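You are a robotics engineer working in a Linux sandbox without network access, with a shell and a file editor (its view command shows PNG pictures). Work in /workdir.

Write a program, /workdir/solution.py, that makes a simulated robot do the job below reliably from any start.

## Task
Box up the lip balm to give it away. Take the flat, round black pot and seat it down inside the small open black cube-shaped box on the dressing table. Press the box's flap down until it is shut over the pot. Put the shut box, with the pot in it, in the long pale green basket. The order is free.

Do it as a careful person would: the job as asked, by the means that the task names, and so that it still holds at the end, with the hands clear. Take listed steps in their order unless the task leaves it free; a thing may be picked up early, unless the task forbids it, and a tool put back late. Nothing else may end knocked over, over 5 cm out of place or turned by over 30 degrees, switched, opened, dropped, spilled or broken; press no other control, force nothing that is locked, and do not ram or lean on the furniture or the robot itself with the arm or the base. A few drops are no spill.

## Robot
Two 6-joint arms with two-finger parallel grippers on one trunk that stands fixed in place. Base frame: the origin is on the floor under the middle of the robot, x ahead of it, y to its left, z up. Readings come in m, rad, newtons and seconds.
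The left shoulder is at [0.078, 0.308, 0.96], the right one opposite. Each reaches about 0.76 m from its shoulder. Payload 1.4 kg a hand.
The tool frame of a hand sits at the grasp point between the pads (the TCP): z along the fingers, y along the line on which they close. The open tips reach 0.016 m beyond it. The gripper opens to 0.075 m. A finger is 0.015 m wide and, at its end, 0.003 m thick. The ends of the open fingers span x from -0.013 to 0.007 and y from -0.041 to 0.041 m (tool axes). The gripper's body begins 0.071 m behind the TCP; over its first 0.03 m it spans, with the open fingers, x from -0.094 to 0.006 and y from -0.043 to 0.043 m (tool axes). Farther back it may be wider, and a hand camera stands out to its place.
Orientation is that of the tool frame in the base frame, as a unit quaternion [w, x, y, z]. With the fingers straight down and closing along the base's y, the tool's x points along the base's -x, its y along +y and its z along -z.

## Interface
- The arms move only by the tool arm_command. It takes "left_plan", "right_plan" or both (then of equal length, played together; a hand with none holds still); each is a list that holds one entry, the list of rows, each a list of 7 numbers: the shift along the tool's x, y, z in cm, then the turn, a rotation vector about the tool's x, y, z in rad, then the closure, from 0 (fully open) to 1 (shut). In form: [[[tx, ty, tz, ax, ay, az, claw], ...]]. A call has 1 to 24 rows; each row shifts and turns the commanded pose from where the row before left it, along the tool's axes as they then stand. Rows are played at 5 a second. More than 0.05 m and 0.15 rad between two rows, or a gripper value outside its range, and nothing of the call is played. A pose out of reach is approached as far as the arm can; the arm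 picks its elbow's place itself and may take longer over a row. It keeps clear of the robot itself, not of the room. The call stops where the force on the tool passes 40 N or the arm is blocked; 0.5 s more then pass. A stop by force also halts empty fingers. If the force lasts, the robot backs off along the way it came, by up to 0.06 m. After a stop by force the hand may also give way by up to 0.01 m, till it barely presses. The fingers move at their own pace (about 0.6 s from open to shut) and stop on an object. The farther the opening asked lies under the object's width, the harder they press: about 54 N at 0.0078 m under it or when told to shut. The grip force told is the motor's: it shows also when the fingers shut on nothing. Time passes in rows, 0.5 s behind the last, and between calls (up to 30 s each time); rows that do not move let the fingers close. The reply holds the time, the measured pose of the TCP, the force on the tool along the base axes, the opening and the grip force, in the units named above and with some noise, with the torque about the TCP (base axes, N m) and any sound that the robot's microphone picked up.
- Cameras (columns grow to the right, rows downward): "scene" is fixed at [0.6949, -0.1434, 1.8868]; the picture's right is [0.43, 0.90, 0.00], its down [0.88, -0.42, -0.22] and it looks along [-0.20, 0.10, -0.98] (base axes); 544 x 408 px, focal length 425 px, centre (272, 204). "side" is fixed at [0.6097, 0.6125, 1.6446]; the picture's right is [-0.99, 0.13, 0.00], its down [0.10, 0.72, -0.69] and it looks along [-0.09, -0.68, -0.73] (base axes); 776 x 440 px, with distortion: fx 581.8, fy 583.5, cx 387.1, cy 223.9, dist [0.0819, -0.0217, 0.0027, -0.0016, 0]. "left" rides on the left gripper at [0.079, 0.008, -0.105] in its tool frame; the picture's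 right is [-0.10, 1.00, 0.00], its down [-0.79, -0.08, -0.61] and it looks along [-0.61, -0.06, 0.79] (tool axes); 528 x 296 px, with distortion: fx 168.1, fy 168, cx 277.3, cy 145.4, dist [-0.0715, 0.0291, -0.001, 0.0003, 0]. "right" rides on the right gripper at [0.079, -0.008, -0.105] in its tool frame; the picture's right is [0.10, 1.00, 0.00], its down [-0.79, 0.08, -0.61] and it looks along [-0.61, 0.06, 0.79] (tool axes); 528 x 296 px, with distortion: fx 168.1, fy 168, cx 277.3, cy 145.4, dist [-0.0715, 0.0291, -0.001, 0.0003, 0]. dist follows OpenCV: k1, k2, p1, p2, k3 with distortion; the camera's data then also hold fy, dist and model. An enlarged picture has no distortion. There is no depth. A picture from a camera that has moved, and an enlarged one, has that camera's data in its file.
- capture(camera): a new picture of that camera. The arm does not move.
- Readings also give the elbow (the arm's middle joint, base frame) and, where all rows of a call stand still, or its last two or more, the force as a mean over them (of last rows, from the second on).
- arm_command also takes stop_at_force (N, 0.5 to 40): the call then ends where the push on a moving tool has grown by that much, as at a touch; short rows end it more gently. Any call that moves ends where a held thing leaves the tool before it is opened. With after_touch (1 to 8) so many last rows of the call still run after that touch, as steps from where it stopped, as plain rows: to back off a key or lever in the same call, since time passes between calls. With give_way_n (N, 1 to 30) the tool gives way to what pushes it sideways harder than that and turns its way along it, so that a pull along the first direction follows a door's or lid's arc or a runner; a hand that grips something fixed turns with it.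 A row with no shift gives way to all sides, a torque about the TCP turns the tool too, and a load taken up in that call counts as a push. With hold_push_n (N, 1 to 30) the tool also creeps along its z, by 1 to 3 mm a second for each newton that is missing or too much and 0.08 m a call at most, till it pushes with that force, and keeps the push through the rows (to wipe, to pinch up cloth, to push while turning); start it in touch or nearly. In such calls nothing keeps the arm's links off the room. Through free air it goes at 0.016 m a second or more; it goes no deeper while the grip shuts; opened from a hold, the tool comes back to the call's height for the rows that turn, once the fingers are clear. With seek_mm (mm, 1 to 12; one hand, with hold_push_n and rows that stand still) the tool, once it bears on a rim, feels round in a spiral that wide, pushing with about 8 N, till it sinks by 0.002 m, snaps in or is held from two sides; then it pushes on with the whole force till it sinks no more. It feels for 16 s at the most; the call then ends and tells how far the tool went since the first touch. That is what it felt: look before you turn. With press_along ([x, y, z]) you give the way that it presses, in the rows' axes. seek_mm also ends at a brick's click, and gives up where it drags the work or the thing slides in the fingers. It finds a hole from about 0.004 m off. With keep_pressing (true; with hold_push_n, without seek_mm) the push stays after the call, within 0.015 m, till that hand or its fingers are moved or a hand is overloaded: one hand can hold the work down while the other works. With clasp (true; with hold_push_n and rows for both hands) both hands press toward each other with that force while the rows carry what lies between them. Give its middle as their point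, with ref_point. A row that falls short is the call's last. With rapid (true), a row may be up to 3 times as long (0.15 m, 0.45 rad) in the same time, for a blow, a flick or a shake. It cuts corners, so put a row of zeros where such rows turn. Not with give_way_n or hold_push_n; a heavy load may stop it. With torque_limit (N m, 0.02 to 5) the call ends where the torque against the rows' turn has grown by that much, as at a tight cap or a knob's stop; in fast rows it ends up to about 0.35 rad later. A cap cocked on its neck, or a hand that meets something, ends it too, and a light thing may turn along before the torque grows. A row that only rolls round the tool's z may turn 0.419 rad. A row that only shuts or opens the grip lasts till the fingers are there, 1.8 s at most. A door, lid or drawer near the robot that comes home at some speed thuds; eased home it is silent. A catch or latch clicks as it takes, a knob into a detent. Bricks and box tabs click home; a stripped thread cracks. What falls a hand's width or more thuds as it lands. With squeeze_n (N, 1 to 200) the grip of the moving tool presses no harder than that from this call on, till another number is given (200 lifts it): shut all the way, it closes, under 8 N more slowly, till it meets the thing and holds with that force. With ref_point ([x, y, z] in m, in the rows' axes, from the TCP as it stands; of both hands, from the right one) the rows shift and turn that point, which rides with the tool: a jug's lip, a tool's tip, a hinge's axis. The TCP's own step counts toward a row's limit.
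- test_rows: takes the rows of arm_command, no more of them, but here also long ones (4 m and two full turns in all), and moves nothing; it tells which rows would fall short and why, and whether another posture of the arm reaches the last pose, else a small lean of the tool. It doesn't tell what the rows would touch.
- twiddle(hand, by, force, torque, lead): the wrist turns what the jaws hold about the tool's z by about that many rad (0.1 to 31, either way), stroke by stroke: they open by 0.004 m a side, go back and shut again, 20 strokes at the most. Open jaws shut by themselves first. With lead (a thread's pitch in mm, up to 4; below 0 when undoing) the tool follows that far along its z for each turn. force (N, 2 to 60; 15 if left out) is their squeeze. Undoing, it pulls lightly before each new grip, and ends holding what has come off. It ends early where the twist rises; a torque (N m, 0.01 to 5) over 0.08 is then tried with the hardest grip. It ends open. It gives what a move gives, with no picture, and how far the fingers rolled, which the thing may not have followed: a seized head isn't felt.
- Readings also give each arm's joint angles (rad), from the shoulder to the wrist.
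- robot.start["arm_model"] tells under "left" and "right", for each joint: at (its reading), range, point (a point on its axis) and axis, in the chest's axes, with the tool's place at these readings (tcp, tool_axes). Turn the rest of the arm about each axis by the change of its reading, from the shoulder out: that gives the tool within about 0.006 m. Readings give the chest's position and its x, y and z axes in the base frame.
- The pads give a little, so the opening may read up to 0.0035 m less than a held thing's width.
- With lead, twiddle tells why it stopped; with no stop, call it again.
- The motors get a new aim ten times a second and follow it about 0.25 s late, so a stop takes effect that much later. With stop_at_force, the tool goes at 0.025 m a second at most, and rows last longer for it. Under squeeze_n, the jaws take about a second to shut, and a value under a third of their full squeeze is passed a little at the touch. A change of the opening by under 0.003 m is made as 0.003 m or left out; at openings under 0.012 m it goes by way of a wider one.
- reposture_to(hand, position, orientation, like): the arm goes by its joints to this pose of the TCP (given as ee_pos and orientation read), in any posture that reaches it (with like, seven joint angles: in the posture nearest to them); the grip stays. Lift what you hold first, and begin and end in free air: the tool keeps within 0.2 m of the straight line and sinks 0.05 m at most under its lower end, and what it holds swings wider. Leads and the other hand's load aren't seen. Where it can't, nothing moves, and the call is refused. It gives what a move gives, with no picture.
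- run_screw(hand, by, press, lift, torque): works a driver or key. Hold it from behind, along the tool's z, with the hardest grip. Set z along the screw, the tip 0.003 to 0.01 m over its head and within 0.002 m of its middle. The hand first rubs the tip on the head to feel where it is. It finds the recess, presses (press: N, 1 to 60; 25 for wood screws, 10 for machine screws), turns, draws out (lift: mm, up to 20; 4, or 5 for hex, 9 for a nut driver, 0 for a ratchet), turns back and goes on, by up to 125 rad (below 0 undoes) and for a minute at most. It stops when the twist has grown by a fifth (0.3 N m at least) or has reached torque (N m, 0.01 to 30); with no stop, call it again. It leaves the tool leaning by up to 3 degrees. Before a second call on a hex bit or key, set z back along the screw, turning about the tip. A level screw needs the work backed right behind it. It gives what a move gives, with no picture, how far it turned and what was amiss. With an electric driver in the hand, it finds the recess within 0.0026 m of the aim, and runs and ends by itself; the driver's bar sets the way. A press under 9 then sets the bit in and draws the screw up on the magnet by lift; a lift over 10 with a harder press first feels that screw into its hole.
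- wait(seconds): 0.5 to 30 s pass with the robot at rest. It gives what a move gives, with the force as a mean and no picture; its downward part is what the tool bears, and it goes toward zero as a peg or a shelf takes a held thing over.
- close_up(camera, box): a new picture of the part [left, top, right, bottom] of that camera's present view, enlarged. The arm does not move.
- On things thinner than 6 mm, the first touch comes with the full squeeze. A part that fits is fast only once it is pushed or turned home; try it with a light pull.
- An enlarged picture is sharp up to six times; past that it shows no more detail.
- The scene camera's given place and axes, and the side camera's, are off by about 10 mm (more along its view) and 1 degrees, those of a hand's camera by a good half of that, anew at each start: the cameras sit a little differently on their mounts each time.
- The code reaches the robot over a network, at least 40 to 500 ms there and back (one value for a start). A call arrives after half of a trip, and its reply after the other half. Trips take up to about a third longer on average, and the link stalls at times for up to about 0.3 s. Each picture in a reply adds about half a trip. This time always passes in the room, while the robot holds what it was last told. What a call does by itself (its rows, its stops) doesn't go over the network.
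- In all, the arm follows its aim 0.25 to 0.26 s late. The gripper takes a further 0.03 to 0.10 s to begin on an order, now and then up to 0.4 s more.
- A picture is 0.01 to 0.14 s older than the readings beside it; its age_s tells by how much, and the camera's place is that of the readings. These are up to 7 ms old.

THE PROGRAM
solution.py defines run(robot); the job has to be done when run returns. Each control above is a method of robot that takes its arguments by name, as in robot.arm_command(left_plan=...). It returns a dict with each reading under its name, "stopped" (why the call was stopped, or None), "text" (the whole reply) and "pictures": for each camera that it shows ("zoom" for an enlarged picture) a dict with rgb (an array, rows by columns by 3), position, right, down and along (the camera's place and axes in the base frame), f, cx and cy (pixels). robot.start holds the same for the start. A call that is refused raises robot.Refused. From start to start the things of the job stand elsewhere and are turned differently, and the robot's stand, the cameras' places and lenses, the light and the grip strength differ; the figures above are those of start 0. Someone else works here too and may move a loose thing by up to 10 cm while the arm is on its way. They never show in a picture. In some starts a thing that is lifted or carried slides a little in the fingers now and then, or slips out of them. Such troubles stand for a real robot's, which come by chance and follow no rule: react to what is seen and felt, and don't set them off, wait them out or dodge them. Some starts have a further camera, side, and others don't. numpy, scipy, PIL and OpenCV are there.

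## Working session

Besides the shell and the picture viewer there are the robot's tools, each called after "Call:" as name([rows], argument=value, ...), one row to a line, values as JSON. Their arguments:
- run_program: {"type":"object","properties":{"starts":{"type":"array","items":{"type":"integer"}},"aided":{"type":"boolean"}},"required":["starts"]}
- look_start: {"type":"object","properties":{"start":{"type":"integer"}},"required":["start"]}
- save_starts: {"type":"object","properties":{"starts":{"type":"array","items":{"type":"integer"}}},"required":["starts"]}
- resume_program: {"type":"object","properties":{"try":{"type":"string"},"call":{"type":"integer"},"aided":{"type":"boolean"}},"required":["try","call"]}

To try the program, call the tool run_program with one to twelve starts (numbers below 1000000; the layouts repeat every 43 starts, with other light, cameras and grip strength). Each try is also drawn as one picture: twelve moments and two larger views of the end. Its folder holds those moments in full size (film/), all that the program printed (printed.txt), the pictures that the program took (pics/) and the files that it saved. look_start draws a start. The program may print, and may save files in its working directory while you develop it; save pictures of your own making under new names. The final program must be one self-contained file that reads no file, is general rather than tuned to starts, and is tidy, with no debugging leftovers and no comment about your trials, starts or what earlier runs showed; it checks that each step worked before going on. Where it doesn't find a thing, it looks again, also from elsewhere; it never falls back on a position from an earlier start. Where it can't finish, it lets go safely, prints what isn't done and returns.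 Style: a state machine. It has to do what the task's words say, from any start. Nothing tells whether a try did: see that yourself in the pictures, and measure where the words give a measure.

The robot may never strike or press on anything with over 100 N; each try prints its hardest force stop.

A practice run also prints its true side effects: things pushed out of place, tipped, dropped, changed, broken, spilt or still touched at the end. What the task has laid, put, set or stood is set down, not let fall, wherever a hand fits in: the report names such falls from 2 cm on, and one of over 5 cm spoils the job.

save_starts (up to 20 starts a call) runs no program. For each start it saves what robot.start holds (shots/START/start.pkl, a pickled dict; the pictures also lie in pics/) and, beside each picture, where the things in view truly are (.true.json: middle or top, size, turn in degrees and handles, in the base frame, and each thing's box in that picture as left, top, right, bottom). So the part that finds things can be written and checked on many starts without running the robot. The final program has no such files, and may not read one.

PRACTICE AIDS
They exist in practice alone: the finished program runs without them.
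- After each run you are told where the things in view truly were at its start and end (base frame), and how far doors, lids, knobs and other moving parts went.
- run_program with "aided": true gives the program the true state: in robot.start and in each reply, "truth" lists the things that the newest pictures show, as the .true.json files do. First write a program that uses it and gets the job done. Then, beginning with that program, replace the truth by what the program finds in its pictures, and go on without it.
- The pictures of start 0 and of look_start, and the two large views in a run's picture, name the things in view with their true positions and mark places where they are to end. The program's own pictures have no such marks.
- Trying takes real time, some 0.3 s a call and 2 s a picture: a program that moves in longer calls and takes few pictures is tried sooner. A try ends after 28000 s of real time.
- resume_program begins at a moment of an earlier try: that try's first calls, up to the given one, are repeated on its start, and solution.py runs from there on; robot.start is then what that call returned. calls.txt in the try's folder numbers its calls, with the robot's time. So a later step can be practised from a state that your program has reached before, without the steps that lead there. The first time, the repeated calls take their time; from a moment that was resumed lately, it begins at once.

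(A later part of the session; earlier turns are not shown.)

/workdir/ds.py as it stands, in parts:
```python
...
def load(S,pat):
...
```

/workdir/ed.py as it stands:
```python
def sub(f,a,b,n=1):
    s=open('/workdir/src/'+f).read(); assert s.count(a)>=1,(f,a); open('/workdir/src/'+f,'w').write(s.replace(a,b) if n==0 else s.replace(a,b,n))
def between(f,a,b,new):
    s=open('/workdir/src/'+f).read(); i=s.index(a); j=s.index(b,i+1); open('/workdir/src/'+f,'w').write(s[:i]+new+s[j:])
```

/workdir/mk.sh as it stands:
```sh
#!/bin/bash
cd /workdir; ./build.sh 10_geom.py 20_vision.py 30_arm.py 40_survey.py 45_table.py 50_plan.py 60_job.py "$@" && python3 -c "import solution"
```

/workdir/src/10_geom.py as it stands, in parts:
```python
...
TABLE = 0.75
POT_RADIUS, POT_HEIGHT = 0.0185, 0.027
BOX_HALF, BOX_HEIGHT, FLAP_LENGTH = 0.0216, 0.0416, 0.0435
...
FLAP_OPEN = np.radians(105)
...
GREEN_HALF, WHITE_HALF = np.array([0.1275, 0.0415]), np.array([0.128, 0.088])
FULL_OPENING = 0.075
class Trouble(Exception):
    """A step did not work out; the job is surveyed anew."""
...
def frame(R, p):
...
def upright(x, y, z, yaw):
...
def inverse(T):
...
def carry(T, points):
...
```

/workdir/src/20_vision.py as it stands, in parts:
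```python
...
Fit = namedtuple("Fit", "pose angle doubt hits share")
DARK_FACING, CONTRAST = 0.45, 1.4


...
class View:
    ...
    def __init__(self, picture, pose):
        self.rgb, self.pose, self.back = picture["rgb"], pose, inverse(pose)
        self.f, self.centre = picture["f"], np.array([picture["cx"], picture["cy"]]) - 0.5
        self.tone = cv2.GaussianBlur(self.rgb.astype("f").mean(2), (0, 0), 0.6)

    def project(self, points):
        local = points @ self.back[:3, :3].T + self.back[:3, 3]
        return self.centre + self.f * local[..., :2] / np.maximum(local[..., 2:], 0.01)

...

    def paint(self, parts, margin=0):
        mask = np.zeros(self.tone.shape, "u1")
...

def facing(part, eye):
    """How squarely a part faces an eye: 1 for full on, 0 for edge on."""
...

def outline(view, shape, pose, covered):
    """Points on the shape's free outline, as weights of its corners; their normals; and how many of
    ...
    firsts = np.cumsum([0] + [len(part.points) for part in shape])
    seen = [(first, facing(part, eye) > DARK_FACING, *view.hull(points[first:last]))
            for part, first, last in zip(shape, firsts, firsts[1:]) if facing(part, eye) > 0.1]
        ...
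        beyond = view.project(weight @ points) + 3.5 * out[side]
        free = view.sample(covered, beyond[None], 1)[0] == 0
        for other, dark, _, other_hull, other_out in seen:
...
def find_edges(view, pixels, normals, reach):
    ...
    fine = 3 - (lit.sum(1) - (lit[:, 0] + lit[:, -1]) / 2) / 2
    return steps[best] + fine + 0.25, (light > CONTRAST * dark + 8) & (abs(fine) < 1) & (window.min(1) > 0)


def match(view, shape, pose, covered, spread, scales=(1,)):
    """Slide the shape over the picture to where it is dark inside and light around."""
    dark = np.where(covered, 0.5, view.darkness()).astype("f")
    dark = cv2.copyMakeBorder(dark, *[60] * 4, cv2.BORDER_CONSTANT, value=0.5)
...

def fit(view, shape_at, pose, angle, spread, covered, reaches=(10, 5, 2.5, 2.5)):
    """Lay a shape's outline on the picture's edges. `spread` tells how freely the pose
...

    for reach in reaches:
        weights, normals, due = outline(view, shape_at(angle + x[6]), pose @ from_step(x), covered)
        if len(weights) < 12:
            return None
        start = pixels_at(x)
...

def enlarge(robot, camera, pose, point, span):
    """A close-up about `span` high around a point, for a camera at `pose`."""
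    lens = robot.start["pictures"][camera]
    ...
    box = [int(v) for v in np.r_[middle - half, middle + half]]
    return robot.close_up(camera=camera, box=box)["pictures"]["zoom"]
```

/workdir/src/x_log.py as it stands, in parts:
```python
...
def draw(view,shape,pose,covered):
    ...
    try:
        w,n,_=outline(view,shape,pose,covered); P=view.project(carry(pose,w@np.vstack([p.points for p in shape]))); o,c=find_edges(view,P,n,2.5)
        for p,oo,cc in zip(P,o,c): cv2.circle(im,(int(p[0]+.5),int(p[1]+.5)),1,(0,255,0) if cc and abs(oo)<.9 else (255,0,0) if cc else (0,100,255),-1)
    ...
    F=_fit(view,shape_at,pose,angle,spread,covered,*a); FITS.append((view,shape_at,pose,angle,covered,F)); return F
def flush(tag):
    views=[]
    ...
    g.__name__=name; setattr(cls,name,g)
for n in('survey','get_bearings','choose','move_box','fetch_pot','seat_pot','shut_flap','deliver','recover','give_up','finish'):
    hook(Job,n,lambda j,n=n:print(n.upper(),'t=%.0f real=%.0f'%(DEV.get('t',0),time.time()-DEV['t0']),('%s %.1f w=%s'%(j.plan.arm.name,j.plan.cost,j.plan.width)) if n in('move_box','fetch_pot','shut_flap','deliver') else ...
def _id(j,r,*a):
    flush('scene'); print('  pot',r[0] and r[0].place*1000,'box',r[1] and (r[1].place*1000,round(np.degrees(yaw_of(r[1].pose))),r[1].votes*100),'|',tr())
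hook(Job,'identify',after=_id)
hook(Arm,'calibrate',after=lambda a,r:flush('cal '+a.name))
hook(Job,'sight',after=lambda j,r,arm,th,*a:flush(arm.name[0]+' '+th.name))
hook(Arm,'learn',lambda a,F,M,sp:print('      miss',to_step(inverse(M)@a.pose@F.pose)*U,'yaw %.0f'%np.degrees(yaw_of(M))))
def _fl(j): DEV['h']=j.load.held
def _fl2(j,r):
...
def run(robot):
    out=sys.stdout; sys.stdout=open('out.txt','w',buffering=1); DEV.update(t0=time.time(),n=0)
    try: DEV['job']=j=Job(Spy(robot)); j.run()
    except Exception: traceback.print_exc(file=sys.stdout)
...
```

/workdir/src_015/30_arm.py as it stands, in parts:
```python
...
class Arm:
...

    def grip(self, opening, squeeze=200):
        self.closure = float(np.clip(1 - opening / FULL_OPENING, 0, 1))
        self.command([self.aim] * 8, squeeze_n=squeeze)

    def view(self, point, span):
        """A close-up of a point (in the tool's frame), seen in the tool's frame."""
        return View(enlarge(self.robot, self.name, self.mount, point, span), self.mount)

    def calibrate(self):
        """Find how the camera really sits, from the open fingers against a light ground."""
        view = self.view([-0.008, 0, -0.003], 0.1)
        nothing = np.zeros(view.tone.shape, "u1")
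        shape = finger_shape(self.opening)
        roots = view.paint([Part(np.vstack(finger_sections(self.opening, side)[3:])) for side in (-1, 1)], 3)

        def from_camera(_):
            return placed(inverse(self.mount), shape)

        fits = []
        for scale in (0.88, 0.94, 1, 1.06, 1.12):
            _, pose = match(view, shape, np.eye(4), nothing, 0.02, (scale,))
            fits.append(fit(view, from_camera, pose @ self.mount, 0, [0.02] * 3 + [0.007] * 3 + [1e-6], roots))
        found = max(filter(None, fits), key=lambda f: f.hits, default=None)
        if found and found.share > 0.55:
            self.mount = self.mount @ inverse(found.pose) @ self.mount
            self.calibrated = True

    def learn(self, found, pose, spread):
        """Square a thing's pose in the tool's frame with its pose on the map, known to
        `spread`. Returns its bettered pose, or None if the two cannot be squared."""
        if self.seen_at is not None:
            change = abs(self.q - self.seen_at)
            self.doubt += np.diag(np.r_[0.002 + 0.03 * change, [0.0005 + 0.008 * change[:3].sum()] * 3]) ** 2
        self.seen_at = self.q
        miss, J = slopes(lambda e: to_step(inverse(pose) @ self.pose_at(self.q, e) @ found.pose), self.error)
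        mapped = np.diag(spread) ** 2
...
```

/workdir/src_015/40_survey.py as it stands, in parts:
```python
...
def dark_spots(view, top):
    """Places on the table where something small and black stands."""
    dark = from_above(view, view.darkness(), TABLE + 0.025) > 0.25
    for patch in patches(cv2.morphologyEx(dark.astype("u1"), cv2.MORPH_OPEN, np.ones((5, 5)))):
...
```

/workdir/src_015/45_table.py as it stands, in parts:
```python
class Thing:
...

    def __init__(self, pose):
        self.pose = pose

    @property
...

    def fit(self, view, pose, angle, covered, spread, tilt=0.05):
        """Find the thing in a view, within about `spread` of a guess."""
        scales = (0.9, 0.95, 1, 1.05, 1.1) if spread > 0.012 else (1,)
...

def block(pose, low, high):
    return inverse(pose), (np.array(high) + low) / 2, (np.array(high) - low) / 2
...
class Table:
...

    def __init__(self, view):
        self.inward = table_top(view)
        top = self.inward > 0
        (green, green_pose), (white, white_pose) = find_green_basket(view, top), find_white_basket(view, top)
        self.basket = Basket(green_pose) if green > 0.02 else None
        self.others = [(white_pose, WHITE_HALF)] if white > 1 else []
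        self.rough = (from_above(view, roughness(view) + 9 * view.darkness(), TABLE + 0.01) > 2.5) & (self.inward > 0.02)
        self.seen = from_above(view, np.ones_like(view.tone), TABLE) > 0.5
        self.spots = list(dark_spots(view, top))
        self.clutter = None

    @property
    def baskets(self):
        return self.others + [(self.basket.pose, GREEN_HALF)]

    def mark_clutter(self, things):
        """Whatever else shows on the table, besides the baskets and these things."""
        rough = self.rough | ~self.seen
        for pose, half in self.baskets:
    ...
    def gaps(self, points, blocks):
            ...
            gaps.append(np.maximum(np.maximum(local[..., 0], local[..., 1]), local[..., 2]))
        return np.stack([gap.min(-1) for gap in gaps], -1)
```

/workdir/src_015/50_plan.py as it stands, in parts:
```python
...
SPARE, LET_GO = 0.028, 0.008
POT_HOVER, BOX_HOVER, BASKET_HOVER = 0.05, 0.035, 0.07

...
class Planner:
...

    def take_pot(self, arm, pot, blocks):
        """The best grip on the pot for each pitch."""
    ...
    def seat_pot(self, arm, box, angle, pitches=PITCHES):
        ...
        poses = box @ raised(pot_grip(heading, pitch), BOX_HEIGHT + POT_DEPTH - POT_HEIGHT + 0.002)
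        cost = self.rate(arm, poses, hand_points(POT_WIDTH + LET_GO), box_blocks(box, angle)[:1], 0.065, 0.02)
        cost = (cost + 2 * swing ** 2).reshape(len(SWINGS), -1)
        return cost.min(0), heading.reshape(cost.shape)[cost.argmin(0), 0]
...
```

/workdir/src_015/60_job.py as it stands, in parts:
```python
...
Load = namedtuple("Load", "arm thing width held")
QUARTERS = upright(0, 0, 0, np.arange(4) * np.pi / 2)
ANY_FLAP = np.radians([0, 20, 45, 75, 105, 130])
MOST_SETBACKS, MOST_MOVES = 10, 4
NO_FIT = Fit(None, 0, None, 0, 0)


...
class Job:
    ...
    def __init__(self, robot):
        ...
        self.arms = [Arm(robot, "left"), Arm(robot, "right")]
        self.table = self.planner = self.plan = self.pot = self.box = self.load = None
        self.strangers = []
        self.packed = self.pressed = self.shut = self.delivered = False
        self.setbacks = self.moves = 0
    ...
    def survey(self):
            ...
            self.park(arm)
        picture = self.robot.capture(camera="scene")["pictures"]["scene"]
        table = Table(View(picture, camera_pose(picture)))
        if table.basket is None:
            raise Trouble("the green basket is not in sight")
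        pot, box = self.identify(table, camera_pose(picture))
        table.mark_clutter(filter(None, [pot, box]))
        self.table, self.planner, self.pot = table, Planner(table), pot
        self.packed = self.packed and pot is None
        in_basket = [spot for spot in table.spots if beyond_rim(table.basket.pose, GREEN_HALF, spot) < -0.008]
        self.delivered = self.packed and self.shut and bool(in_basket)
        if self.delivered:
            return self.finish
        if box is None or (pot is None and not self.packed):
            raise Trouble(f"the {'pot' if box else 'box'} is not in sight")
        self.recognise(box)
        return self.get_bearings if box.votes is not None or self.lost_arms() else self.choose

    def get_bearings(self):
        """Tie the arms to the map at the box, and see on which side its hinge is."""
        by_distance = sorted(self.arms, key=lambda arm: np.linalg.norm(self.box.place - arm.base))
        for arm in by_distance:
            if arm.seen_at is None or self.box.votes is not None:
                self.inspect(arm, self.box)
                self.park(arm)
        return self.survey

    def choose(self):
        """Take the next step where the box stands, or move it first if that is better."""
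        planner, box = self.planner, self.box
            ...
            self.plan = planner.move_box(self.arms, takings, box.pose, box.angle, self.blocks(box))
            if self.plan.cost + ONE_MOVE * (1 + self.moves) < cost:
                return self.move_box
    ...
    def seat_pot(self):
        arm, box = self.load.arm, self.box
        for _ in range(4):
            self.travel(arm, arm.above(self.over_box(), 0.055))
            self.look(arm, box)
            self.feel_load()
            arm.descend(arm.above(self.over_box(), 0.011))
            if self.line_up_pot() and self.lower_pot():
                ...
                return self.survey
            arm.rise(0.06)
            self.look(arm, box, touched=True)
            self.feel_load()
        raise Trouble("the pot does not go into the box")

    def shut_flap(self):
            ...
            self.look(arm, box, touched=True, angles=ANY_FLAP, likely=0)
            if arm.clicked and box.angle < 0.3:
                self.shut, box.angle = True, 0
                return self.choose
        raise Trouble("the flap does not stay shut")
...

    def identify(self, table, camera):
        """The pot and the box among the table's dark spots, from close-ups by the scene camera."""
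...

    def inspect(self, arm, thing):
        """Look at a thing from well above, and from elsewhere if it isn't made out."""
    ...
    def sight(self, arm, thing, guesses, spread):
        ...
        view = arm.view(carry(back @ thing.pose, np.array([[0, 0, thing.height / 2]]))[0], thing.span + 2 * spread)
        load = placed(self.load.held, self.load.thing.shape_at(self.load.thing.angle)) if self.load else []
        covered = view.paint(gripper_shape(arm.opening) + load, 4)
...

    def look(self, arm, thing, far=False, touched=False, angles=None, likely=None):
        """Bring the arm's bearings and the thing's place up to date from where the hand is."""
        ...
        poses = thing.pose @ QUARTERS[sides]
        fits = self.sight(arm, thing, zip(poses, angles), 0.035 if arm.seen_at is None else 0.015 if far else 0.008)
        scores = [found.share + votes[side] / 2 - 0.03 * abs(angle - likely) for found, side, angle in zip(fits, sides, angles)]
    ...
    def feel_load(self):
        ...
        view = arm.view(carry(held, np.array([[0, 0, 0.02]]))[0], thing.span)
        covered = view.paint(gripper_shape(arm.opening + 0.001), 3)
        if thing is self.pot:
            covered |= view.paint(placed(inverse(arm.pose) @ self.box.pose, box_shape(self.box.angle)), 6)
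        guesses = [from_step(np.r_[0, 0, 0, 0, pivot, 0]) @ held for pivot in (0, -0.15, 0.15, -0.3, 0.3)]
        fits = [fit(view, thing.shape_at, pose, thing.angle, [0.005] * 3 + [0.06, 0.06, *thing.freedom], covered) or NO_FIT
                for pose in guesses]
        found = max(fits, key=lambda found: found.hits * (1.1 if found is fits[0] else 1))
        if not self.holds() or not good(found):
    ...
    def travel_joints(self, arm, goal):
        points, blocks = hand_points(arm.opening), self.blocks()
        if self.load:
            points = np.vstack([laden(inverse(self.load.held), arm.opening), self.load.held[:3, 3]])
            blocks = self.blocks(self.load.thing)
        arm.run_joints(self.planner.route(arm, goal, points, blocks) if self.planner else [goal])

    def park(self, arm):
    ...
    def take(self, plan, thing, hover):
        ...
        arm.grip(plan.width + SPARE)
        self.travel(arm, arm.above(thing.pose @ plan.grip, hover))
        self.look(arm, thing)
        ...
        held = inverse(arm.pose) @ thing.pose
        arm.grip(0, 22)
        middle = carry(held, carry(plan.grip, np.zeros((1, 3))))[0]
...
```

View /tmp/a.png

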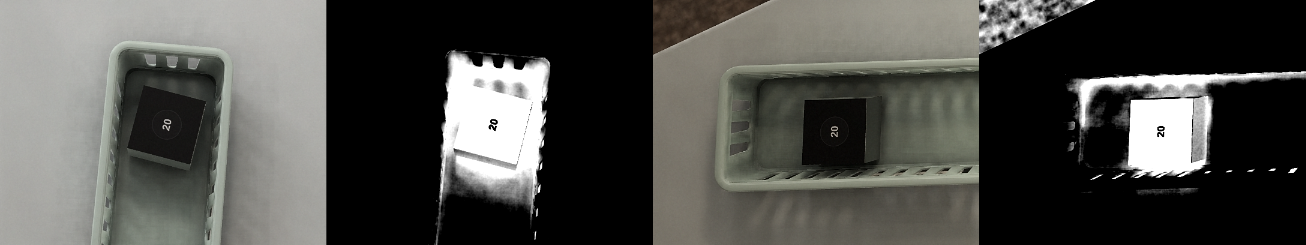

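```bash
cd /workdir && python3 - <<'EOF'
from ed import *
G,V,A,S,T,P,J='10_geom.py','20_vision.py','30_arm.py','40_survey.py','45_table.py','50_plan.py','60_job.py'
# ---- vision: the mask lives in the view
sub(V,'''DARK_FACING, CONTRAST = 0.45, 1.4
''','''NO_FIT = Fit(None, 0, None, 0, 0)
''')
sub(V,'> DARK_FACING','> 0.45'); sub(V,'CONTRAST *','1.4 *')
sub(V,'''(0, 0), 0.6)

    def project''','''(0, 0), 0.6)
        self.light = np.percentile(self.tone, 75)
        self.covered = np.zeros(self.tone.shape, "u1")

    def project''')
between(V,'    def paint(','def facing(','''    def cover(self, parts, margin):
        """Leave out of account where these parts lie in the picture."""
        mask = np.zeros_like(self.covered)
        for part in parts:
            cv2.fillConvexPoly(mask, np.round(self.hull(part.points)[1] * 8).astype("i4"), 1, shift=3)
        self.covered |= cv2.dilate(mask, np.ones((2 * margin + 1,) * 2, "u1"))

    def darkness(self):
        return np.clip((0.5 - self.tone / self.light) / 0.2, 0, 1).astype("f")

    def shades(self, points):
        """How light the picture is at those of the points that show; the table is about 1."""
        pixels = self.project(points)[None]
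        return self.sample(self.tone, pixels, 0)[self.sample(self.covered, pixels, 1) == 0] / self.light


''')
sub(V,'def outline(view, shape, pose, covered)','def outline(view, shape, pose)')
sub(V,'view.sample(covered, beyond','view.sample(view.covered, beyond')
sub(V,'def match(view, shape, pose, covered, spread','def match(view, shape, pose, spread')
sub(V,'np.where(covered, 0.5','np.where(view.covered, 0.5')
sub(V,'angle, spread, covered, reaches=(10, 5, 2.5, 2.5)):','angle, spread):')
sub(V,'for reach in reaches:','for reach in (10, 5, 2.5, 2.5):')
sub(V,'pose @ from_step(x), covered)','pose @ from_step(x))')
sub(V,'''        if len(weights) < 12:
            return None''','''        if len(weights) < 12:
            return NO_FIT''')
sub(V,'''def enlarge(robot, camera, pose, point, span):
    """A close-up about `span` high around a point, for a camera at `pose`."""''','''def close_up(robot, camera, pose, point, span):
    """A view about `span` high around a point, by a camera at `pose`."""''')
sub(V,'return robot.close_up(camera=camera, box=box)["pictures"]["zoom"]','return View(robot.close_up(camera=camera, box=box)["pictures"]["zoom"], pose)')
# ---- arm
between(A,'    def grip(','    def learn(','''    def grip(self, opening, squeeze=200):
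        """Set the fingers and wait till they stand still."""
        self.closure = float(np.clip(1 - opening / FULL_OPENING, 0, 1))
        for _ in range(5):
            before = self.opening
            self.command([self.aim] * 6, squeeze_n=squeeze)
            if min(abs(self.opening - before), abs(self.opening - opening)) < 0.001:
                break

    def view(self, point, span):
        """A close-up of a point, both in the tool's frame."""
        view = close_up(self.robot, self.name, self.mount, point, span)
        view.cover(gripper_shape(self.opening + 0.001), 3)
        return view

    def view_map(self, point, span):
        """A close-up of a point, both in the map's frame."""
        view = self.view(carry(inverse(self.pose), np.array([point]))[0], span)
        view.pose = self.pose @ self.mount
        return view

    def calibrate(self):
        """Find how the camera really sits, from the open fingers against a light ground."""
        view = close_up(self.robot, self.name, self.mount, [-0.008, 0, -0.003], 0.1)
        shape = finger_shape(self.opening)
        guesses = [match(view, shape, np.eye(4), 0.02, [scale])[1] for scale in (0.88, 0.94, 1, 1.06, 1.12)]
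        view.cover([Part(np.vstack(finger_sections(self.opening, side)[3:])) for side in (-1, 1)], 3)
        from_camera = placed(inverse(self.mount), shape)
        found = max((fit(view, lambda _: from_camera, pose @ self.mount, 0, [0.02] * 3 + [0.007] * 3 + [1e-6])
                     for pose in guesses), key=lambda found: found.hits)
        if found.share > 0.55:
            self.mount = self.mount @ inverse(found.pose) @ self.mount
            self.calibrated = True

''')
sub(V,'self.rgb, self.pose, self.back = picture["rgb"], pose, inverse(pose)','self.rgb, self.pose = picture["rgb"], pose')
sub(V,'local = points @ self.back[:3, :3].T + self.back[:3, 3]','local = (points - self.pose[:3, 3]) @ self.pose[:3, :3]')
# ---- survey
sub(S,'''    dark = from_above(view, view.darkness(), TABLE + 0.025) > 0.25''','''    dark = from_above(view, view.darkness() * (1 - view.covered), TABLE + 0.025) > 0.25''')
between(T,'    def fit(self, view, pose, angle, covered, spread, tilt=0.05):\n        """Find','def block(','''    def fit(self, view, pose, angle, spread, tilt=0.05):
        """Find the thing in a view, within about `spread` of a guess."""
        scales = (0.9, 0.95, 1, 1.05, 1.1) if spread > 0.012 else (1,)
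        pose = match(view, self.shape_at(angle), pose, spread, scales)[1]
        return fit(view, self.shape_at, pose, angle, [2 * spread] * 3 + [tilt, tilt, *self.freedom])


class Pot(Thing):
    name, height, shape_at, freedom = "pot", POT_HEIGHT, staticmethod(pot_shape), (1e-4, 1e-4)
    spread, squeeze = np.array([0.0015, 0.0015, 0, 0, 0, 10]), 22

    def blocks(self):
        return [block(self.pose, [-POT_RADIUS, -POT_RADIUS, 0], [POT_RADIUS, POT_RADIUS, POT_HEIGHT])]


class Box(Thing):
    name, height, shape_at, freedom = "box", 0.06, staticmethod(box_shape), (0.1, 0.06)
    # The card keeps a dent from a firm grip.
    angle, span, squeeze = FLAP_OPEN, 0.115, 7.5
    # While the hinge's side is in doubt: how well each side fits the picture in which the box was found.
    votes = None

    def blocks(self):
        return box_blocks(self.pose, self.angle)

    def fit(self, view, pose, angle, spread, tilt=0.05):
        """A flap seen edge on does not show in the outline, so the top must agree too:
        shut, it bears a white label in its middle; open, it is a black hole."""
        found = super().fit(view, pose, angle, spread, tilt)
        if found.hits == 0:
            return found
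        top, middle = (view.shades(carry(found.pose, square(half, BOX_HEIGHT))) for half in (0.018, 0.006))
        if len(middle) < 200:
            return found
        label = np.percentile(middle, 97) > max(0.33, 2.2 * np.median(top))
        black = np.percentile(top, 10) < 0.05 and not label
        return NO_FIT if (black if found.angle < 0.3 else label) else found

    @staticmethod
    def filled(view, pose):
        """Whether the pot's lid shows in the black of the open box."""
        return np.median(np.r_[0, view.shades(carry(pose, square(0.008, POT_HEIGHT)))]) > 0.075


class Basket(Thing):
    name, height, shape_at, span = "basket", 0.08, staticmethod(basket_shape), 0.22
    spread = np.array([0.006, 0.006, 0, 0, 0, 0.04])

    def fit(self, view, pose, angle, spread, tilt=0.05):
        view.tone, view.light = np.clip(120 - 1600 * greenness(view, 1.5), 20, 140).astype("f"), 125
        return super().fit(view, pose, angle, spread, tilt)

    def holds(self, place):
        return beyond_rim(self.pose, GREEN_HALF, place) < 0


def square(half, z):
    return corners(*[np.linspace(-half, half, 17)] * 2, [z])


''')
between(T,'    def __init__(self, view):','    def mark_clutter','''    def __init__(self, view):
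        self.inward = table_top(view)
        score, pose = find_white_basket(view, self.inward > 0)
        self.others = [(pose, WHITE_HALF)] if score > 1 else []
        rough = from_above(view, roughness(view) + 9 * view.darkness(), TABLE + 0.01) > 2.5
        self.rough = rough & (self.inward > 0.02) | (from_above(view, np.ones_like(view.tone), TABLE) < 0.5)
        self.basket = self.clutter = None

    @property
    def baskets(self):
        return self.others + ([(self.basket.pose, GREEN_HALF)] if self.basket else [])

''')
sub(T,'rough = self.rough | ~self.seen','rough = self.rough')
sub(T,'''        return np.stack([gap.min(-1) for gap in gaps], -1)''','''        return np.stack([gap.min(-1) for gap in gaps], -1)

    def hidden(self, cameras, place):
        """How much of a small thing the baskets hide from each of these cameras."""
        points = place + corners([-0.017, 0.017], [-0.017, 0.017], [0.003, 0.018])[:, None]
        rays = points + (cameras[:, None, None, :3, 3] - points) * np.linspace(0, 1, 40)[:, None]
        return (self.gaps(rays, [])[..., 1:].min(-1, initial=1) < 0.003).mean(1)''')
# ---- planner
sub(P,'POT_HOVER, BOX_HOVER, BASKET_HOVER = 0.05, 0.035, 0.07','POT_HOVER, BOX_HOVER, BASKET_HOVER, SEAT_HOVER = 0.05, 0.035, 0.07, 0.085')
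sub(P,'''box_blocks(box, angle)[:1], 0.065, 0.02)
''','''box_blocks(box, angle)[:1], SEAT_HOVER, 0.02)
        cost[cost < np.inf] += 5 * self.table.hidden(poses[cost < np.inf] @ arm.mount, box[:3, 3])
''')
sub(P,'''    def take_pot(self''','''    def lookout(self, arm, pose, place, least):
        """The lowest pose over this one from which the hand's camera sees a place past the baskets."""
        poses = np.array([arm.above(pose, least + more) for more in np.arange(0, 0.09, 0.01)])
        return poses[np.argmin(self.table.hidden(poses @ arm.mount, place) + (arm.joints_for(poses)[1] < 0))]

    def take_pot(self''')
# ---- job
sub(J,'''NO_FIT = Fit(None, 0, None, 0, 0)
''','')
sub(J,'''self.table = self.planner = self.plan = self.pot = self.box = self.load = None
        self.strangers = []
''','''self.table = self.planner = self.plan = self.pot = self.box = self.last_box = self.load = None
''')
between(J,'        picture = self.robot.capture','    def get_bearings','''        picture = self.robot.capture(camera="scene")["pictures"]["scene"]
        view = View(picture, camera_pose(picture))
        self.last_box, self.pot, self.box = self.box or self.last_box, None, None
        self.table = Table(view)
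        self.planner = Planner(self.table)
        self.spot_things(view, partial(close_up, self.robot, "scene", view.pose), 0)
        return self.search if self.missing() else self.take_stock

    def search(self):
        """Look from elsewhere for what the scene camera does not show."""
        for eye in self.other_eyes():
            self.spot_things(eye([0.62, 0, TABLE], 9), eye, 0.025)
            if not self.missing():
                return self.take_stock
        raise Trouble(f"the {self.missing()} is not in sight")

    def take_stock(self):
        self.delivered = self.packed and self.shut and self.table.basket.holds(self.box.place)
        if self.delivered:
            return self.finish
        if self.shut and not self.packed:
            self.trouble = "the flap fell shut on the empty box"
            return self.give_up
        self.recognise_box()
        lost = any(arm.seen_at is None for arm in self.arms)
        return self.get_bearings if lost or self.box.votes is not None else self.choose

''')
between(J,'    def identify(','    def inspect(','''    def missing(self):
        found = {"green basket": self.table.basket, "box": self.box, "pot": self.pot or self.packed}
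        return " and the ".join(name for name, thing in found.items() if not thing)

    def other_eyes(self):
        """Further ways to get a view of a point: the side camera, then each hand's from high up."""
        if "side" in self.robot.start["pictures"]:
            yield partial(close_up, self.robot, "side", camera_pose(self.robot.start["pictures"]["side"]))
        for arm in self.arms:
            arm.grip(FULL_OPENING)
            for heading in (-0.75 * arm.side, 0):
                out = arm.base[:2] + 0.52 * np.array([np.cos(heading), np.sin(heading)])
                self.travel(arm, hand_at(*out, TABLE + 0.2, heading, 0.25))
                yield arm.view_map
            self.park(arm)

    def spot_things(self, view, eye, doubt):
        """Put on the map what a view shows and is not on it yet; `eye` gives close-ups."""
        table, top = self.table, self.table.inward > 0
        found = {}
        if table.basket is None:
            score, pose = find_green_basket(view, top)
            table.basket = Basket(pose, doubt) if score > 0.02 else None
        spots = list(dark_spots(view, top))
        if self.last_box and all(np.linalg.norm(spot - self.last_box.place) > 0.012 for spot in spots):
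            spots.append(self.last_box.place)
        for spot in spots:
            sighting = self.identify(eye(spot + 0.025 * UP, 0.16), spot, doubt)
            if sighting.share > max(0.6, found.get(sighting.thing.name, sighting._replace(share=0)).share):
                found[sighting.thing.name] = sighting
        if "pot" in found and not self.pot:
            self.pot = found["pot"].thing
        if "box" in found:
            self.box = self.box or found["box"].thing
            self.shut = self.box.angle == 0
            self.packed = not self.pot and (found["box"].filled or self.packed and self.pressed)
        self.packed = self.packed and not self.pot
        table.mark_clutter(filter(None, [self.pot, self.box]))

    def identify(self, view, spot, doubt):
        """Tell the pot from the open and the shut box in a close-up of a dark spot."""
        if self.table.basket and self.table.basket.holds(spot):
            view.light /= 2
        turned = upright(*spot, np.radians(np.arange(0, 360, 15)))
        ajar = self.last_box.angle if self.last_box and self.last_box.angle else FLAP_OPEN
        fits = []
        for kind, angle, guesses, sides in ((Box, ajar, turned, 4), (Box, 0, turned[:6], 1), (Pot, 0, turned[:1], 1)):
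            pose = max((match(view, kind.shape_at(angle), guess, 0.012) for guess in guesses), key=lambda m: m[0])[1]
            fits += [kind(pose).fit(view, pose @ quarter, angle, 0.012, 0.015) for quarter in QUARTERS[:sides]]
        shares = np.array([found.share for found in fits])
        best = np.argmax(shares + [0, 0, 0, 0, 0.2 * self.shut - 0.1, 0])
        if fits[best].hits < 40:
            return Sighting(0, Pot(None), False)
        middle = view.project(carry(fits[best].pose, 0.025 * UP[None]))
        floor = self.table.floor_at(spot)
        pose = upright(*view.on_level(middle, floor + 0.025)[0, :2], floor, yaw_of(fits[best].pose))
        thing = (Pot if best == 5 else Box)(pose, doubt)
        thing.angle = ajar if best < 4 else 0
        if best < 4:
            thing.votes = np.roll(shares[:4], -best)
        return Sighting(shares[best], thing, best < 4 and Box.filled(view, fits[best].pose))

    def recognise_box(self):
        """A box that stands where it was left has its hinge where it was."""
        box, last = self.box, self.last_box
        if last is None:
            return
        change = wrap(yaw_of(last.pose) - yaw_of(box.pose))
        if np.linalg.norm(box.place - last.place) > 0.02 + box.spread[0] or abs(wrap(change, np.pi / 2)) > 0.3:
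            for arm in self.arms:
                arm.forget()
        elif last.votes is None:
            box.pose, box.votes = box.pose @ QUARTERS[round(change / (np.pi / 2)) % 4], None

''')
sub(J,'''QUARTERS = upright''','''Sighting = namedtuple("Sighting", "share thing filled")
QUARTERS = upright''')
sub(T,'''    def __init__(self, pose):
        self.pose = pose
''','''    def __init__(self, pose, doubt=0):
        self.pose, self.spread = pose, np.maximum(self.spread, np.array([1, 1, 0, 0, 0, 4]) * doubt)
''')
between(J,'        load = placed(self.load.held','    def look(','''        if self.load:
            view.cover(placed(self.load.held, self.load.thing.shape_at(self.load.thing.angle)), 4)
        return [thing.fit(view, back @ pose, angle, spread) for pose, angle in guesses]

''')
sub(J,'''0.035 if arm.seen_at is None else 0.015 if far else 0.008)''','''reach)''')
sub(J,'''        fits = self.sight(arm, thing, zip''','''        reach = 0.035 if arm.seen_at is None or thing.spread[0] > 0.02 else 0.015 if far else 0.008
        fits = self.sight(arm, thing, zip''')
between(J,'        covered = view.paint(gripper_shape(arm.opening + 0.001), 3)','        found = max(fits, key=lambda found: found.hits * (1.1','''        if thing is self.pot:
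            view.cover(placed(inverse(arm.pose) @ self.box.pose, box_shape(self.box.angle)), 6)
        guesses = [from_step(np.r_[0, 0, 0, 0, pivot, 0]) @ held for pivot in (0, -0.15, 0.15, -0.3, 0.3)]
        fits = [fit(view, thing.shape_at, pose, thing.angle, [0.005] * 3 + [0.06, 0.06, *thing.freedom])
                for pose in guesses]
''')
sub(J,'''            self.travel(arm, arm.above(self.over_box(), 0.055))
            self.look(arm, box)
            self.feel_load()
''','''            self.travel(arm, arm.above(self.over_box(), SEAT_HOVER))
            self.look(arm, box, touched=count > 0)
            self.feel_load()
            self.travel(arm, arm.above(self.over_box(), 0.045))
            self.look(arm, box)
''')
sub(J,'''        for _ in range(4):
            self.travel(arm, arm.above(self.over_box()''','''        for count in range(4):
            self.travel(arm, arm.above(self.over_box()''')
sub(J,'''            arm.rise(0.06)
            self.look(arm, box, touched=True)
            self.feel_load()
''','''            arm.rise(0.04)
''')
sub(J,'if arm.clicked and box.angle < 0.3:','if box.angle < (0.3 if arm.clicked else 0.05):')
sub(J,'''                self.shut, box.angle = True, 0
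                return self.choose''','''                self.shut, box.angle = True, 0
                return self.survey''')
sub(J,'self.travel(arm, arm.above(thing.pose @ plan.grip, hover))','self.travel(arm, self.planner.lookout(arm, thing.pose @ plan.grip, thing.place, hover))')
sub(J,'arm.grip(0, 22)','arm.grip(0, thing.squeeze)')
sub(J,'ONE_MOVE * (1 + self.moves)','ONE_MOVE * (1 + self.moves / 3)')
# ---- dev log
X='x_log.py'
sub(X,'outline(view,shape,pose,covered)','outline(view,shape,pose)')
between(X,'def fit(view','def flush','''def fit(view,shape_at,pose,angle,spread):
    F=_fit(view,shape_at,pose,angle,spread); FITS.append((view,shape_at,pose,angle,view.covered,F if F.hits else None,view.pose)); return F
''')
sub(X,"'survey','get_bearings'","'survey','search','get_bearings'")
between(X,'def _id(','hook(Arm,\'calibrate\'','''def _id(j,r,*a):
    flush('scene'); b=j.box; print('  pot',j.pot and j.pot.place*1000,'box',b and (b.place*1000,round(np.degrees(yaw_of(b.pose))),round(np.degrees(b.angle)),b.votes is not None and b.votes*100),'packed',j.packed,'shut',j.shut,'|',tr())
hook(Job,'spot_things',after=_id)
_fil=Box.filled
def _filled(v,p): print('    filled %.3f'%np.median(np.r_[0,v.shades(carry(p,square(.008,POT_HEIGHT)))])); return _fil(v,p)
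Box.filled=staticmethod(_filled)
''')
sub(X,'''    try: DEV['job']''','''    try: DEV['job']''')
EOF
./mk.sh x_log.py; cat > t_lid2.py <<'EOF'
import sys
exec(''.join(open('src/'+f).read() for f in ('10_geom.py','20_vision.py','30_arm.py','40_survey.py','45_table.py')))
import ds,types
S=types.SimpleNamespace(View=View); R={}
for e in ds.load(S,sys.argv[1]):
    if not e['fit'] or e['fit'][4]<.55 or not (e['tag'].endswith('box') or e['tag']=='scene'): continue
    T=e['truth']
    if 'lip balm box flap' not in T: continue
    if e['tag']=='scene' and (np.linalg.norm(e['fit'][0][:2,3]-T['lip balm box']['centre'][:2])>.06): continue
    fl=T['lip balm box flap']['now']; inb='lip balm pot' in T and np.linalg.norm(np.array(T['lip balm pot']['centre'])-T['lip balm box']['centre'])<.012
    v=e['view'](); P=e['fit'][0]; v.covered=np.unpackbits(e['cov'])[:v.tone.size].reshape(v.tone.shape)
    top,mid=(v.shades(carry(P,square(h,BOX_HEIGHT))) for h in(.018,.006))
    if len(mid)<200: continue
    k=('scene' if e['tag']=='scene' else 'hand','shut' if fl<5 else 'full' if inb else 'empty')
    lab=np.percentile(mid,97)>max(.33,2.2*np.median(top))
    R.setdefault(k,[]).append([np.percentile(top,10),np.percentile(mid,97),np.percentile(mid,97)/np.median(top),lab,np.median(np.r_[0,v.shades(carry(P,square(.008,POT_HEIGHT)))])])
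    if lab!=(fl<5): print(e['run'],e['n'],k,R[k][-1])
np.set_printoptions(precision=3,suppress=True,linewidth=200)
for k in sorted(R): a=np.array(R[k]); print(k,len(a),'min',np.nanmin(a,0),'max',np.nanmax(a,0))
EOF
python3 t_lid2.py '01[45]_*'
```

```text
('hand', 'empty') 109 min [0.    0.01  1.078 0.    0.004] max [ 0.114  0.218 21.238  0.     0.213]
('hand', 'full') 12 min [0.003 0.076 2.124 0.    0.068] max [ 0.012  0.139 10.693  0.     0.139]
('hand', 'shut') 198 min [0.068 0.615 2.337 1.    0.075] max [0.279 0.898 9.442 1.    0.218]
('scene', 'empty') 70 min [0.002 0.018 1.368 0.    0.011] max [0.028 0.074 2.931 0.    0.051]
('scene', 'full') 6 min [0.003 0.139 1.195 0.    0.128] max [0.011 0.249 1.444 0.    0.241]
('scene', 'shut') 25 min [0.078 0.832 6.988 1.    0.105] max [ 0.127  1.037 11.801  1.     0.157]
```

```bash
cd /workdir && python3 - <<'EOF'
from ed import *
sub('45_table.py','''        """Whether the pot's lid shows in the black of the open box."""
        return np.median(np.r_[0, view.shades(carry(pose, square(0.008, POT_HEIGHT)))]) > 0.075''','''        """Whether a view from above shows the pot's lid in the black of the open box."""
        lid = carry(pose, square(0.008, POT_HEIGHT))
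        return facing(Part(lid, UP), view.pose[:3, 3]) > 0.8 and np.median(np.r_[0, view.shades(lid)]) > 0.08''')
EOF
./mk.sh x_log.py; python3 -m pyflakes solution.py 2>/dev/null | head
```

```text
(no output)
```

Call:
run_program(starts=[1,2,3,5,6,8], aided=true)

```text
start 1: the program ran to its end; ended at 245 s after 129 calls; force stops 0; side effects: none; picture: runs/016_start1/film.png
truly, at the start (base frame, m): lip balm pot middle [0.68, 0.15, 0.764], turned -90.0 degrees; lip balm box middle [0.698, -0.189, 0.77], turned -15.0 degrees; lip balm box flap middle [0.705, -0.164, 0.813], turned to 105.0 degrees (shut 0.0, open 170.0); give away basket top [0.671, -0.408, 0.752], turned 7.0 degrees
truly, at the end (base frame, m): lip balm pot middle [0.6, -0.419, 0.766], turned -164.0 degrees; lip balm box middle [0.599, -0.418, 0.773], turned -163.0 degrees; lip balm box flap middle [0.599, -0.418, 0.794], turned to -0.0 degrees (shut 0.0, open 170.0); give away basket top [0.671, -0.408, 0.752], turned 7.0 degrees; slim liquid lipstick wand cap middle [0.26, 0.75, 0.652], turned 0.0 degrees; slim liquid lipstick wand cap middle [0.292, 0.746, 0.651], turned 17.0 degrees; slim liquid lipstick wand cap middle [0.31, 0.744, 0.652], turned -9.0 degrees; slim liquid lipstick wand cap middle [0.22, 0.753, 0.652], turned -32.0 degrees; slim liquid lipstick wand cap middle [0.3, 0.757, 0.652], turned -47.0 degrees; slim liquid lipstick wand cap middle [0.27, 0.762, 0.652], turned 35.0 degrees; slim liquid lipstick wand cap middle [0.286, 0.768, 0.652], turned -83.0 degrees; short liquid lipstick wand cap middle [0.235, 0.754, 0.64], turned 19.0 degrees; balm pot lid middle [0.6, -0.419, 0.776], turned -164.0 degrees; lip palette box middle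 [0.341, 0.719, 0.64], turned 123.0 degrees; slim liquid lipstick wand cap middle [0.293, 0.781, 0.652], turned 32.0 degrees; slim liquid lipstick wand cap middle [0.31, 0.78, 0.652], turned -41.0 degrees
truly, parts that move: lip balm box flap turns from 0 (shut) to 170 (open) degrees: 105 at the start, -0 to 105 on the way, -0 at the end; lipstick carton flap turns from 0 (shut) to 170 (open) degrees: -0 at the start, -0 to -0 on the way, -0 at the end; parcel scale tare button slides from 0 (shut) to 2 (open) mm: -0 at the start, -0 to -0 on the way, -0 at the end; right unit top drawer slides from 0 (shut) to 400 (open) mm: 0 at the start, 0 to 0 on the way, 0 at the end; lipstick carton flap turns from 0 (shut) to 170 (open) degrees: -0 at the start, -0 to -0 on the way, -0 at the end; lipstick carton flap turns from 0 (shut) to 170 (open) degrees: -0 at the start, -0 to -0 on the way, -0 at the end; cooler door turns from 0 (shut) to 115 (open) degrees: 0 at the start, 0 to 0 on the way, 0 at the end; right unit second drawer slides from 0 (shut) to 400 (open) mm: 0 at the start, 0 to 0 on the way, 0 at the end
setbacks 0 moves 1 delivered True calls 129

start 2: the program ran to its end; ended at 726 s after 320 calls; force stops 0; side effects: none; picture: runs/016_start2/film.png
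truly, at the start (base frame, m): lip balm pot middle [0.58, 0.2, 0.764], turned -90.0 degrees; lip balm box middle [0.671, -0.015, 0.77], turned 89.0 degrees; lip balm box flap middle [0.645, -0.014, 0.813], turned to 105.0 degrees (shut 0.0, open 170.0); give away basket top [0.59, -0.161, 0.752], turned 164.0 degrees; give away basket middle [0.59, -0.161, 0.778], turned 164.0 degrees
truly, at the end (base frame, m): lip balm pot middle [0.607, 0.197, 0.764], turned -91.0 degrees; lip balm box middle [0.514, -0.002, 0.77], turned -165.0 degrees; lip balm box flap middle [0.52, -0.028, 0.813], turned to 105.0 degrees (shut 0.0, open 170.0); give away basket top [0.59, -0.161, 0.752], turned 164.0 degrees; slim liquid lipstick wand cap middle [0.21, 0.794, 0.652], turned -9.0 degrees; slim liquid lipstick wand cap middle [0.192, 0.796, 0.651], turned 17.0 degrees; slim liquid lipstick wand cap middle [0.2, 0.807, 0.652], turned -47.0 degrees; slim liquid lipstick wand cap middle [0.16, 0.8, 0.652], turned 0.0 degrees; lip palette box middle [0.241, 0.769, 0.64], turned 123.0 degrees; slim liquid lipstick wand cap middle [0.17, 0.812, 0.652], turned 35.0 degrees; slim liquid lipstick wand cap middle [0.186, 0.818, 0.652], turned -83.0 degrees
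truly, parts that move: lip balm box flap turns from 0 (shut) to 170 (open) degrees: 105 at the start, 105 to 105 on the way, 105 at the end; parcel scale tare button slides from 0 (shut) to 2 (open) mm: -0 at the start, -0 to -0 on the way, -0 at the end; lipstick carton flap turns from 0 (shut) to 170 (open) degrees: -0 at the start, -0 to -0 on the way, -0 at the end; lipstick carton flap turns from 0 (shut) to 170 (open) degrees: -0 at the start, -0 to -0 on the way, -0 at the end; lipstick carton flap turns from 0 (shut) to 170 (open) degrees: -0 at the start, -0 to -0 on the way, -0 at the end
setbacks 10 moves 1 delivered False calls 320

start 3: the program ran to its end; ended at 263 s after 118 calls; force stops 0; side effects: none; picture: runs/016_start3/film.png
truly, at the start (base frame, m): lip balm pot middle [0.63, 0.2, 0.764], turned -90.0 degrees; lip balm box middle [0.589, 0.0, 0.77], turned -32.0 degrees; lip balm box flap middle [0.603, 0.022, 0.813], turned to 105.0 degrees (shut 0.0, open 170.0); give away basket top [0.636, -0.353, 0.752], turned -97.0 degrees
truly, at the end (base frame, m): lip balm pot middle [0.628, -0.379, 0.766], turned 177.0 degrees; lip balm box middle [0.627, -0.378, 0.773], turned 173.0 degrees; lip balm box flap middle [0.627, -0.378, 0.794], turned to -0.0 degrees (shut 0.0, open 170.0); give away basket top [0.637, -0.353, 0.752], turned -97.0 degrees; slim liquid lipstick wand cap middle [0.26, 0.794, 0.652], turned -9.0 degrees; slim liquid lipstick wand cap middle [0.242, 0.796, 0.651], turned 17.0 degrees; slim liquid lipstick wand cap middle [0.21, 0.8, 0.652], turned 0.0 degrees
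truly, parts that move: lip balm box flap turns from 0 (shut) to 170 (open) degrees: 105 at the start, -0 to 105 on the way, -0 at the end; lipstick carton flap turns from 0 (shut) to 170 (open) degrees: -0 at the start, -0 to -0 on the way, -0 at the end; lipstick carton flap turns from 0 (shut) to 170 (open) degrees: -0 at the start, -0 to -0 on the way, -0 at the end; parcel scale tare button slides from 0 (shut) to 2 (open) mm: -0 at the start, -0 to -0 on the way, -0 at the end; right unit top drawer slides from 0 (shut) to 400 (open) mm: 0 at the start, 0 to 0 on the way, 0 at the end; cooler door turns from 0 (shut) to 115 (open) degrees: 0 at the start, 0 to 0 on the way, 0 at the end; right unit second drawer slides from 0 (shut) to 400 (open) mm: 0 at the start, 0 to 0 on the way, 0 at the end
setbacks 0 moves 1 delivered True calls 118

start 5: the program ran to its end; ended at 432 s after 235 calls; force stops 0; side effects: none; picture: runs/016_start5/film.png
truly, at the start (base frame, m): lip balm pot middle [0.63, 0.2, 0.764], turned -90.0 degrees; lip balm box middle [0.69, -0.082, 0.77], turned -6.0 degrees; lip balm box flap middle [0.693, -0.056, 0.813], turned to 105.0 degrees (shut 0.0, open 170.0); give away basket top [0.642, -0.265, 0.752], turned 12.0 degrees; give away basket middle [0.642, -0.265, 0.778], turned 12.0 degrees
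truly, at the end (base frame, m): lip balm pot middle [0.572, -0.278, 0.766], turned 110.0 degrees; lip balm box middle [0.571, -0.279, 0.773], turned 102.0 degrees; lip balm box flap middle [0.571, -0.279, 0.794], turned to -0.0 degrees (shut 0.0, open 170.0); give away basket top [0.642, -0.265, 0.752], turned 12.0 degrees; slim liquid lipstick wand cap middle [0.242, 0.796, 0.651], turned 17.0 degrees; slim liquid lipstick wand cap middle [0.26, 0.794, 0.652], turned -9.0 degrees; balm pot lid middle [0.572, -0.278, 0.776], turned 110.0 degrees; slim liquid lipstick wand cap middle [0.21, 0.8, 0.652], turned 0.0 degrees; slim liquid lipstick wand cap middle [0.25, 0.807, 0.652], turned -47.0 degrees; lip palette box middle [0.291, 0.769, 0.64], turned 123.0 degrees; slim liquid lipstick wand cap middle [0.17, 0.803, 0.652], turned -32.0 degrees
truly, parts that move: lip balm box flap turns from 0 (shut) to 170 (open) degrees: 105 at the start, -0 to 105 on the way, -0 at the end; parcel scale tare button slides from 0 (shut) to 2 (open) mm: -0 at the start, -0 to -0 on the way, -0 at the end; lipstick carton flap turns from 0 (shut) to 170 (open) degrees: -0 at the start, -0 to -0 on the way, -0 at the end; right unit top drawer slides from 0 (shut) to 400 (open) mm: 0 at the start, 0 to 0 on the way, 0 at the end; lipstick carton flap turns from 0 (shut) to 170 (open) degrees: -0 at the start, -0 to -0 on the way, -0 at the end; lipstick carton flap turns from 0 (shut) to 170 (open) degrees: -0 at the start, -0 to -0 on the way, -0 at the end; cooler door turns from 0 (shut) to 115 (open) degrees: 0 at the start, 0 to 0 on the way, 0 at the end; right unit second drawer slides from 0 (shut) to 400 (open) mm: 0 at the start, 0 to 0 on the way, 0 at the end
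setbacks 10 moves 2 delivered False calls 235

start 6: the program ran to its end; ended at 412 s after 189 calls; force stops 0; side effects: none; picture: runs/016_start6/film.png
truly, at the start (base frame, m): lip balm pot middle [0.68, 0.25, 0.764], turned -90.0 degrees; lip balm box middle [0.591, 0.067, 0.77], turned 95.0 degrees; lip balm box flap middle [0.565, 0.064, 0.813], turned to 105.0 degrees (shut 0.0, open 170.0); give away basket top [0.773, -0.202, 0.752], turned 173.0 degrees
truly, at the end (base frame, m): lip balm pot middle [0.68, 0.25, 0.764], turned -90.0 degrees; lip balm box middle [0.597, -0.057, 0.77], turned 178.0 degrees; lip balm box flap middle [0.596, -0.083, 0.813], turned to 105.0 degrees (shut 0.0, open 170.0); give away basket top [0.773, -0.202, 0.752], turned 173.0 degrees
truly, parts that move: lip balm box flap turns from 0 (shut) to 170 (open) degrees: 105 at the start, 105 to 105 on the way, 105 at the end; lipstick carton flap turns from 0 (shut) to 170 (open) degrees: -0 at the start, -0 to -0 on the way, -0 at the end; lipstick carton flap turns from 0 (shut) to 170 (open) degrees: -0 at the start, -0 to -0 on the way, -0 at the end; lipstick carton flap turns from 0 (shut) to 170 (open) degrees: -0 at the start, -0 to -0 on the way, -0 at the end; right unit top drawer slides from 0 (shut) to 400 (open) mm: 0 at the start, 0 to 0 on the way, 0 at the end; parcel scale tare button slides from 0 (shut) to 2 (open) mm: -0 at the start, -0 to -0 on the way, -0 at the end
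setbacks 10 moves 1 delivered False calls 189

start 8: the program ran to its end; ended at 304 s after 147 calls; force stops 0; side effects: none; picture: runs/016_start8/film.png
truly, at the start (base frame, m): lip balm pot middle [0.63, 0.25, 0.764], turned -90.0 degrees; lip balm box middle [0.648, -0.042, 0.77], turned 31.0 degrees; lip balm box flap middle [0.634, -0.02, 0.813], turned to 105.0 degrees (shut 0.0, open 170.0); give away basket top [0.589, -0.322, 0.752], turned 85.0 degrees; give away basket middle [0.589, -0.322, 0.778], turned 85.0 degrees
truly, at the end (base frame, m): lip balm pot middle [0.587, -0.348, 0.766], turned -179.0 degrees; lip balm box middle [0.587, -0.348, 0.773], turned 174.0 degrees; lip balm box flap middle [0.587, -0.348, 0.794], turned to -0.0 degrees (shut 0.0, open 170.0); give away basket top [0.589, -0.322, 0.752], turned 85.0 degrees; balm pot lid middle [0.587, -0.348, 0.776], turned -179.0 degrees; give away basket middle [0.589, -0.322, 0.778], turned 85.0 degrees
truly, parts that move: lip balm box flap turns from 0 (shut) to 170 (open) degrees: 105 at the start, -0 to 105.3 on the way, -0 at the end; parcel scale tare button slides from 0 (shut) to 2 (open) mm: -0 at the start, -0 to -0 on the way, -0 at the end; right unit top drawer slides from 0 (shut) to 400 (open) mm: 0 at the start, 0 to 0 on the way, 0 at the end; lipstick carton flap turns from 0 (shut) to 170 (open) degrees: -0 at the start, -0 to -0 on the way, -0 at the end; lipstick carton flap turns from 0 (shut) to 170 (open) degrees: -0 at the start, -0 to -0 on the way, -0 at the end; cooler door turns from 0 (shut) to 115 (open) degrees: 0 at the start, 0 to 0 on the way, 0 at the end; right unit second drawer slides from 0 (shut) to 400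 (open) mm: 0 at the start, 0 to 0 on the way, 0 at the end
setbacks 0 moves 2 delivered True calls 147
```

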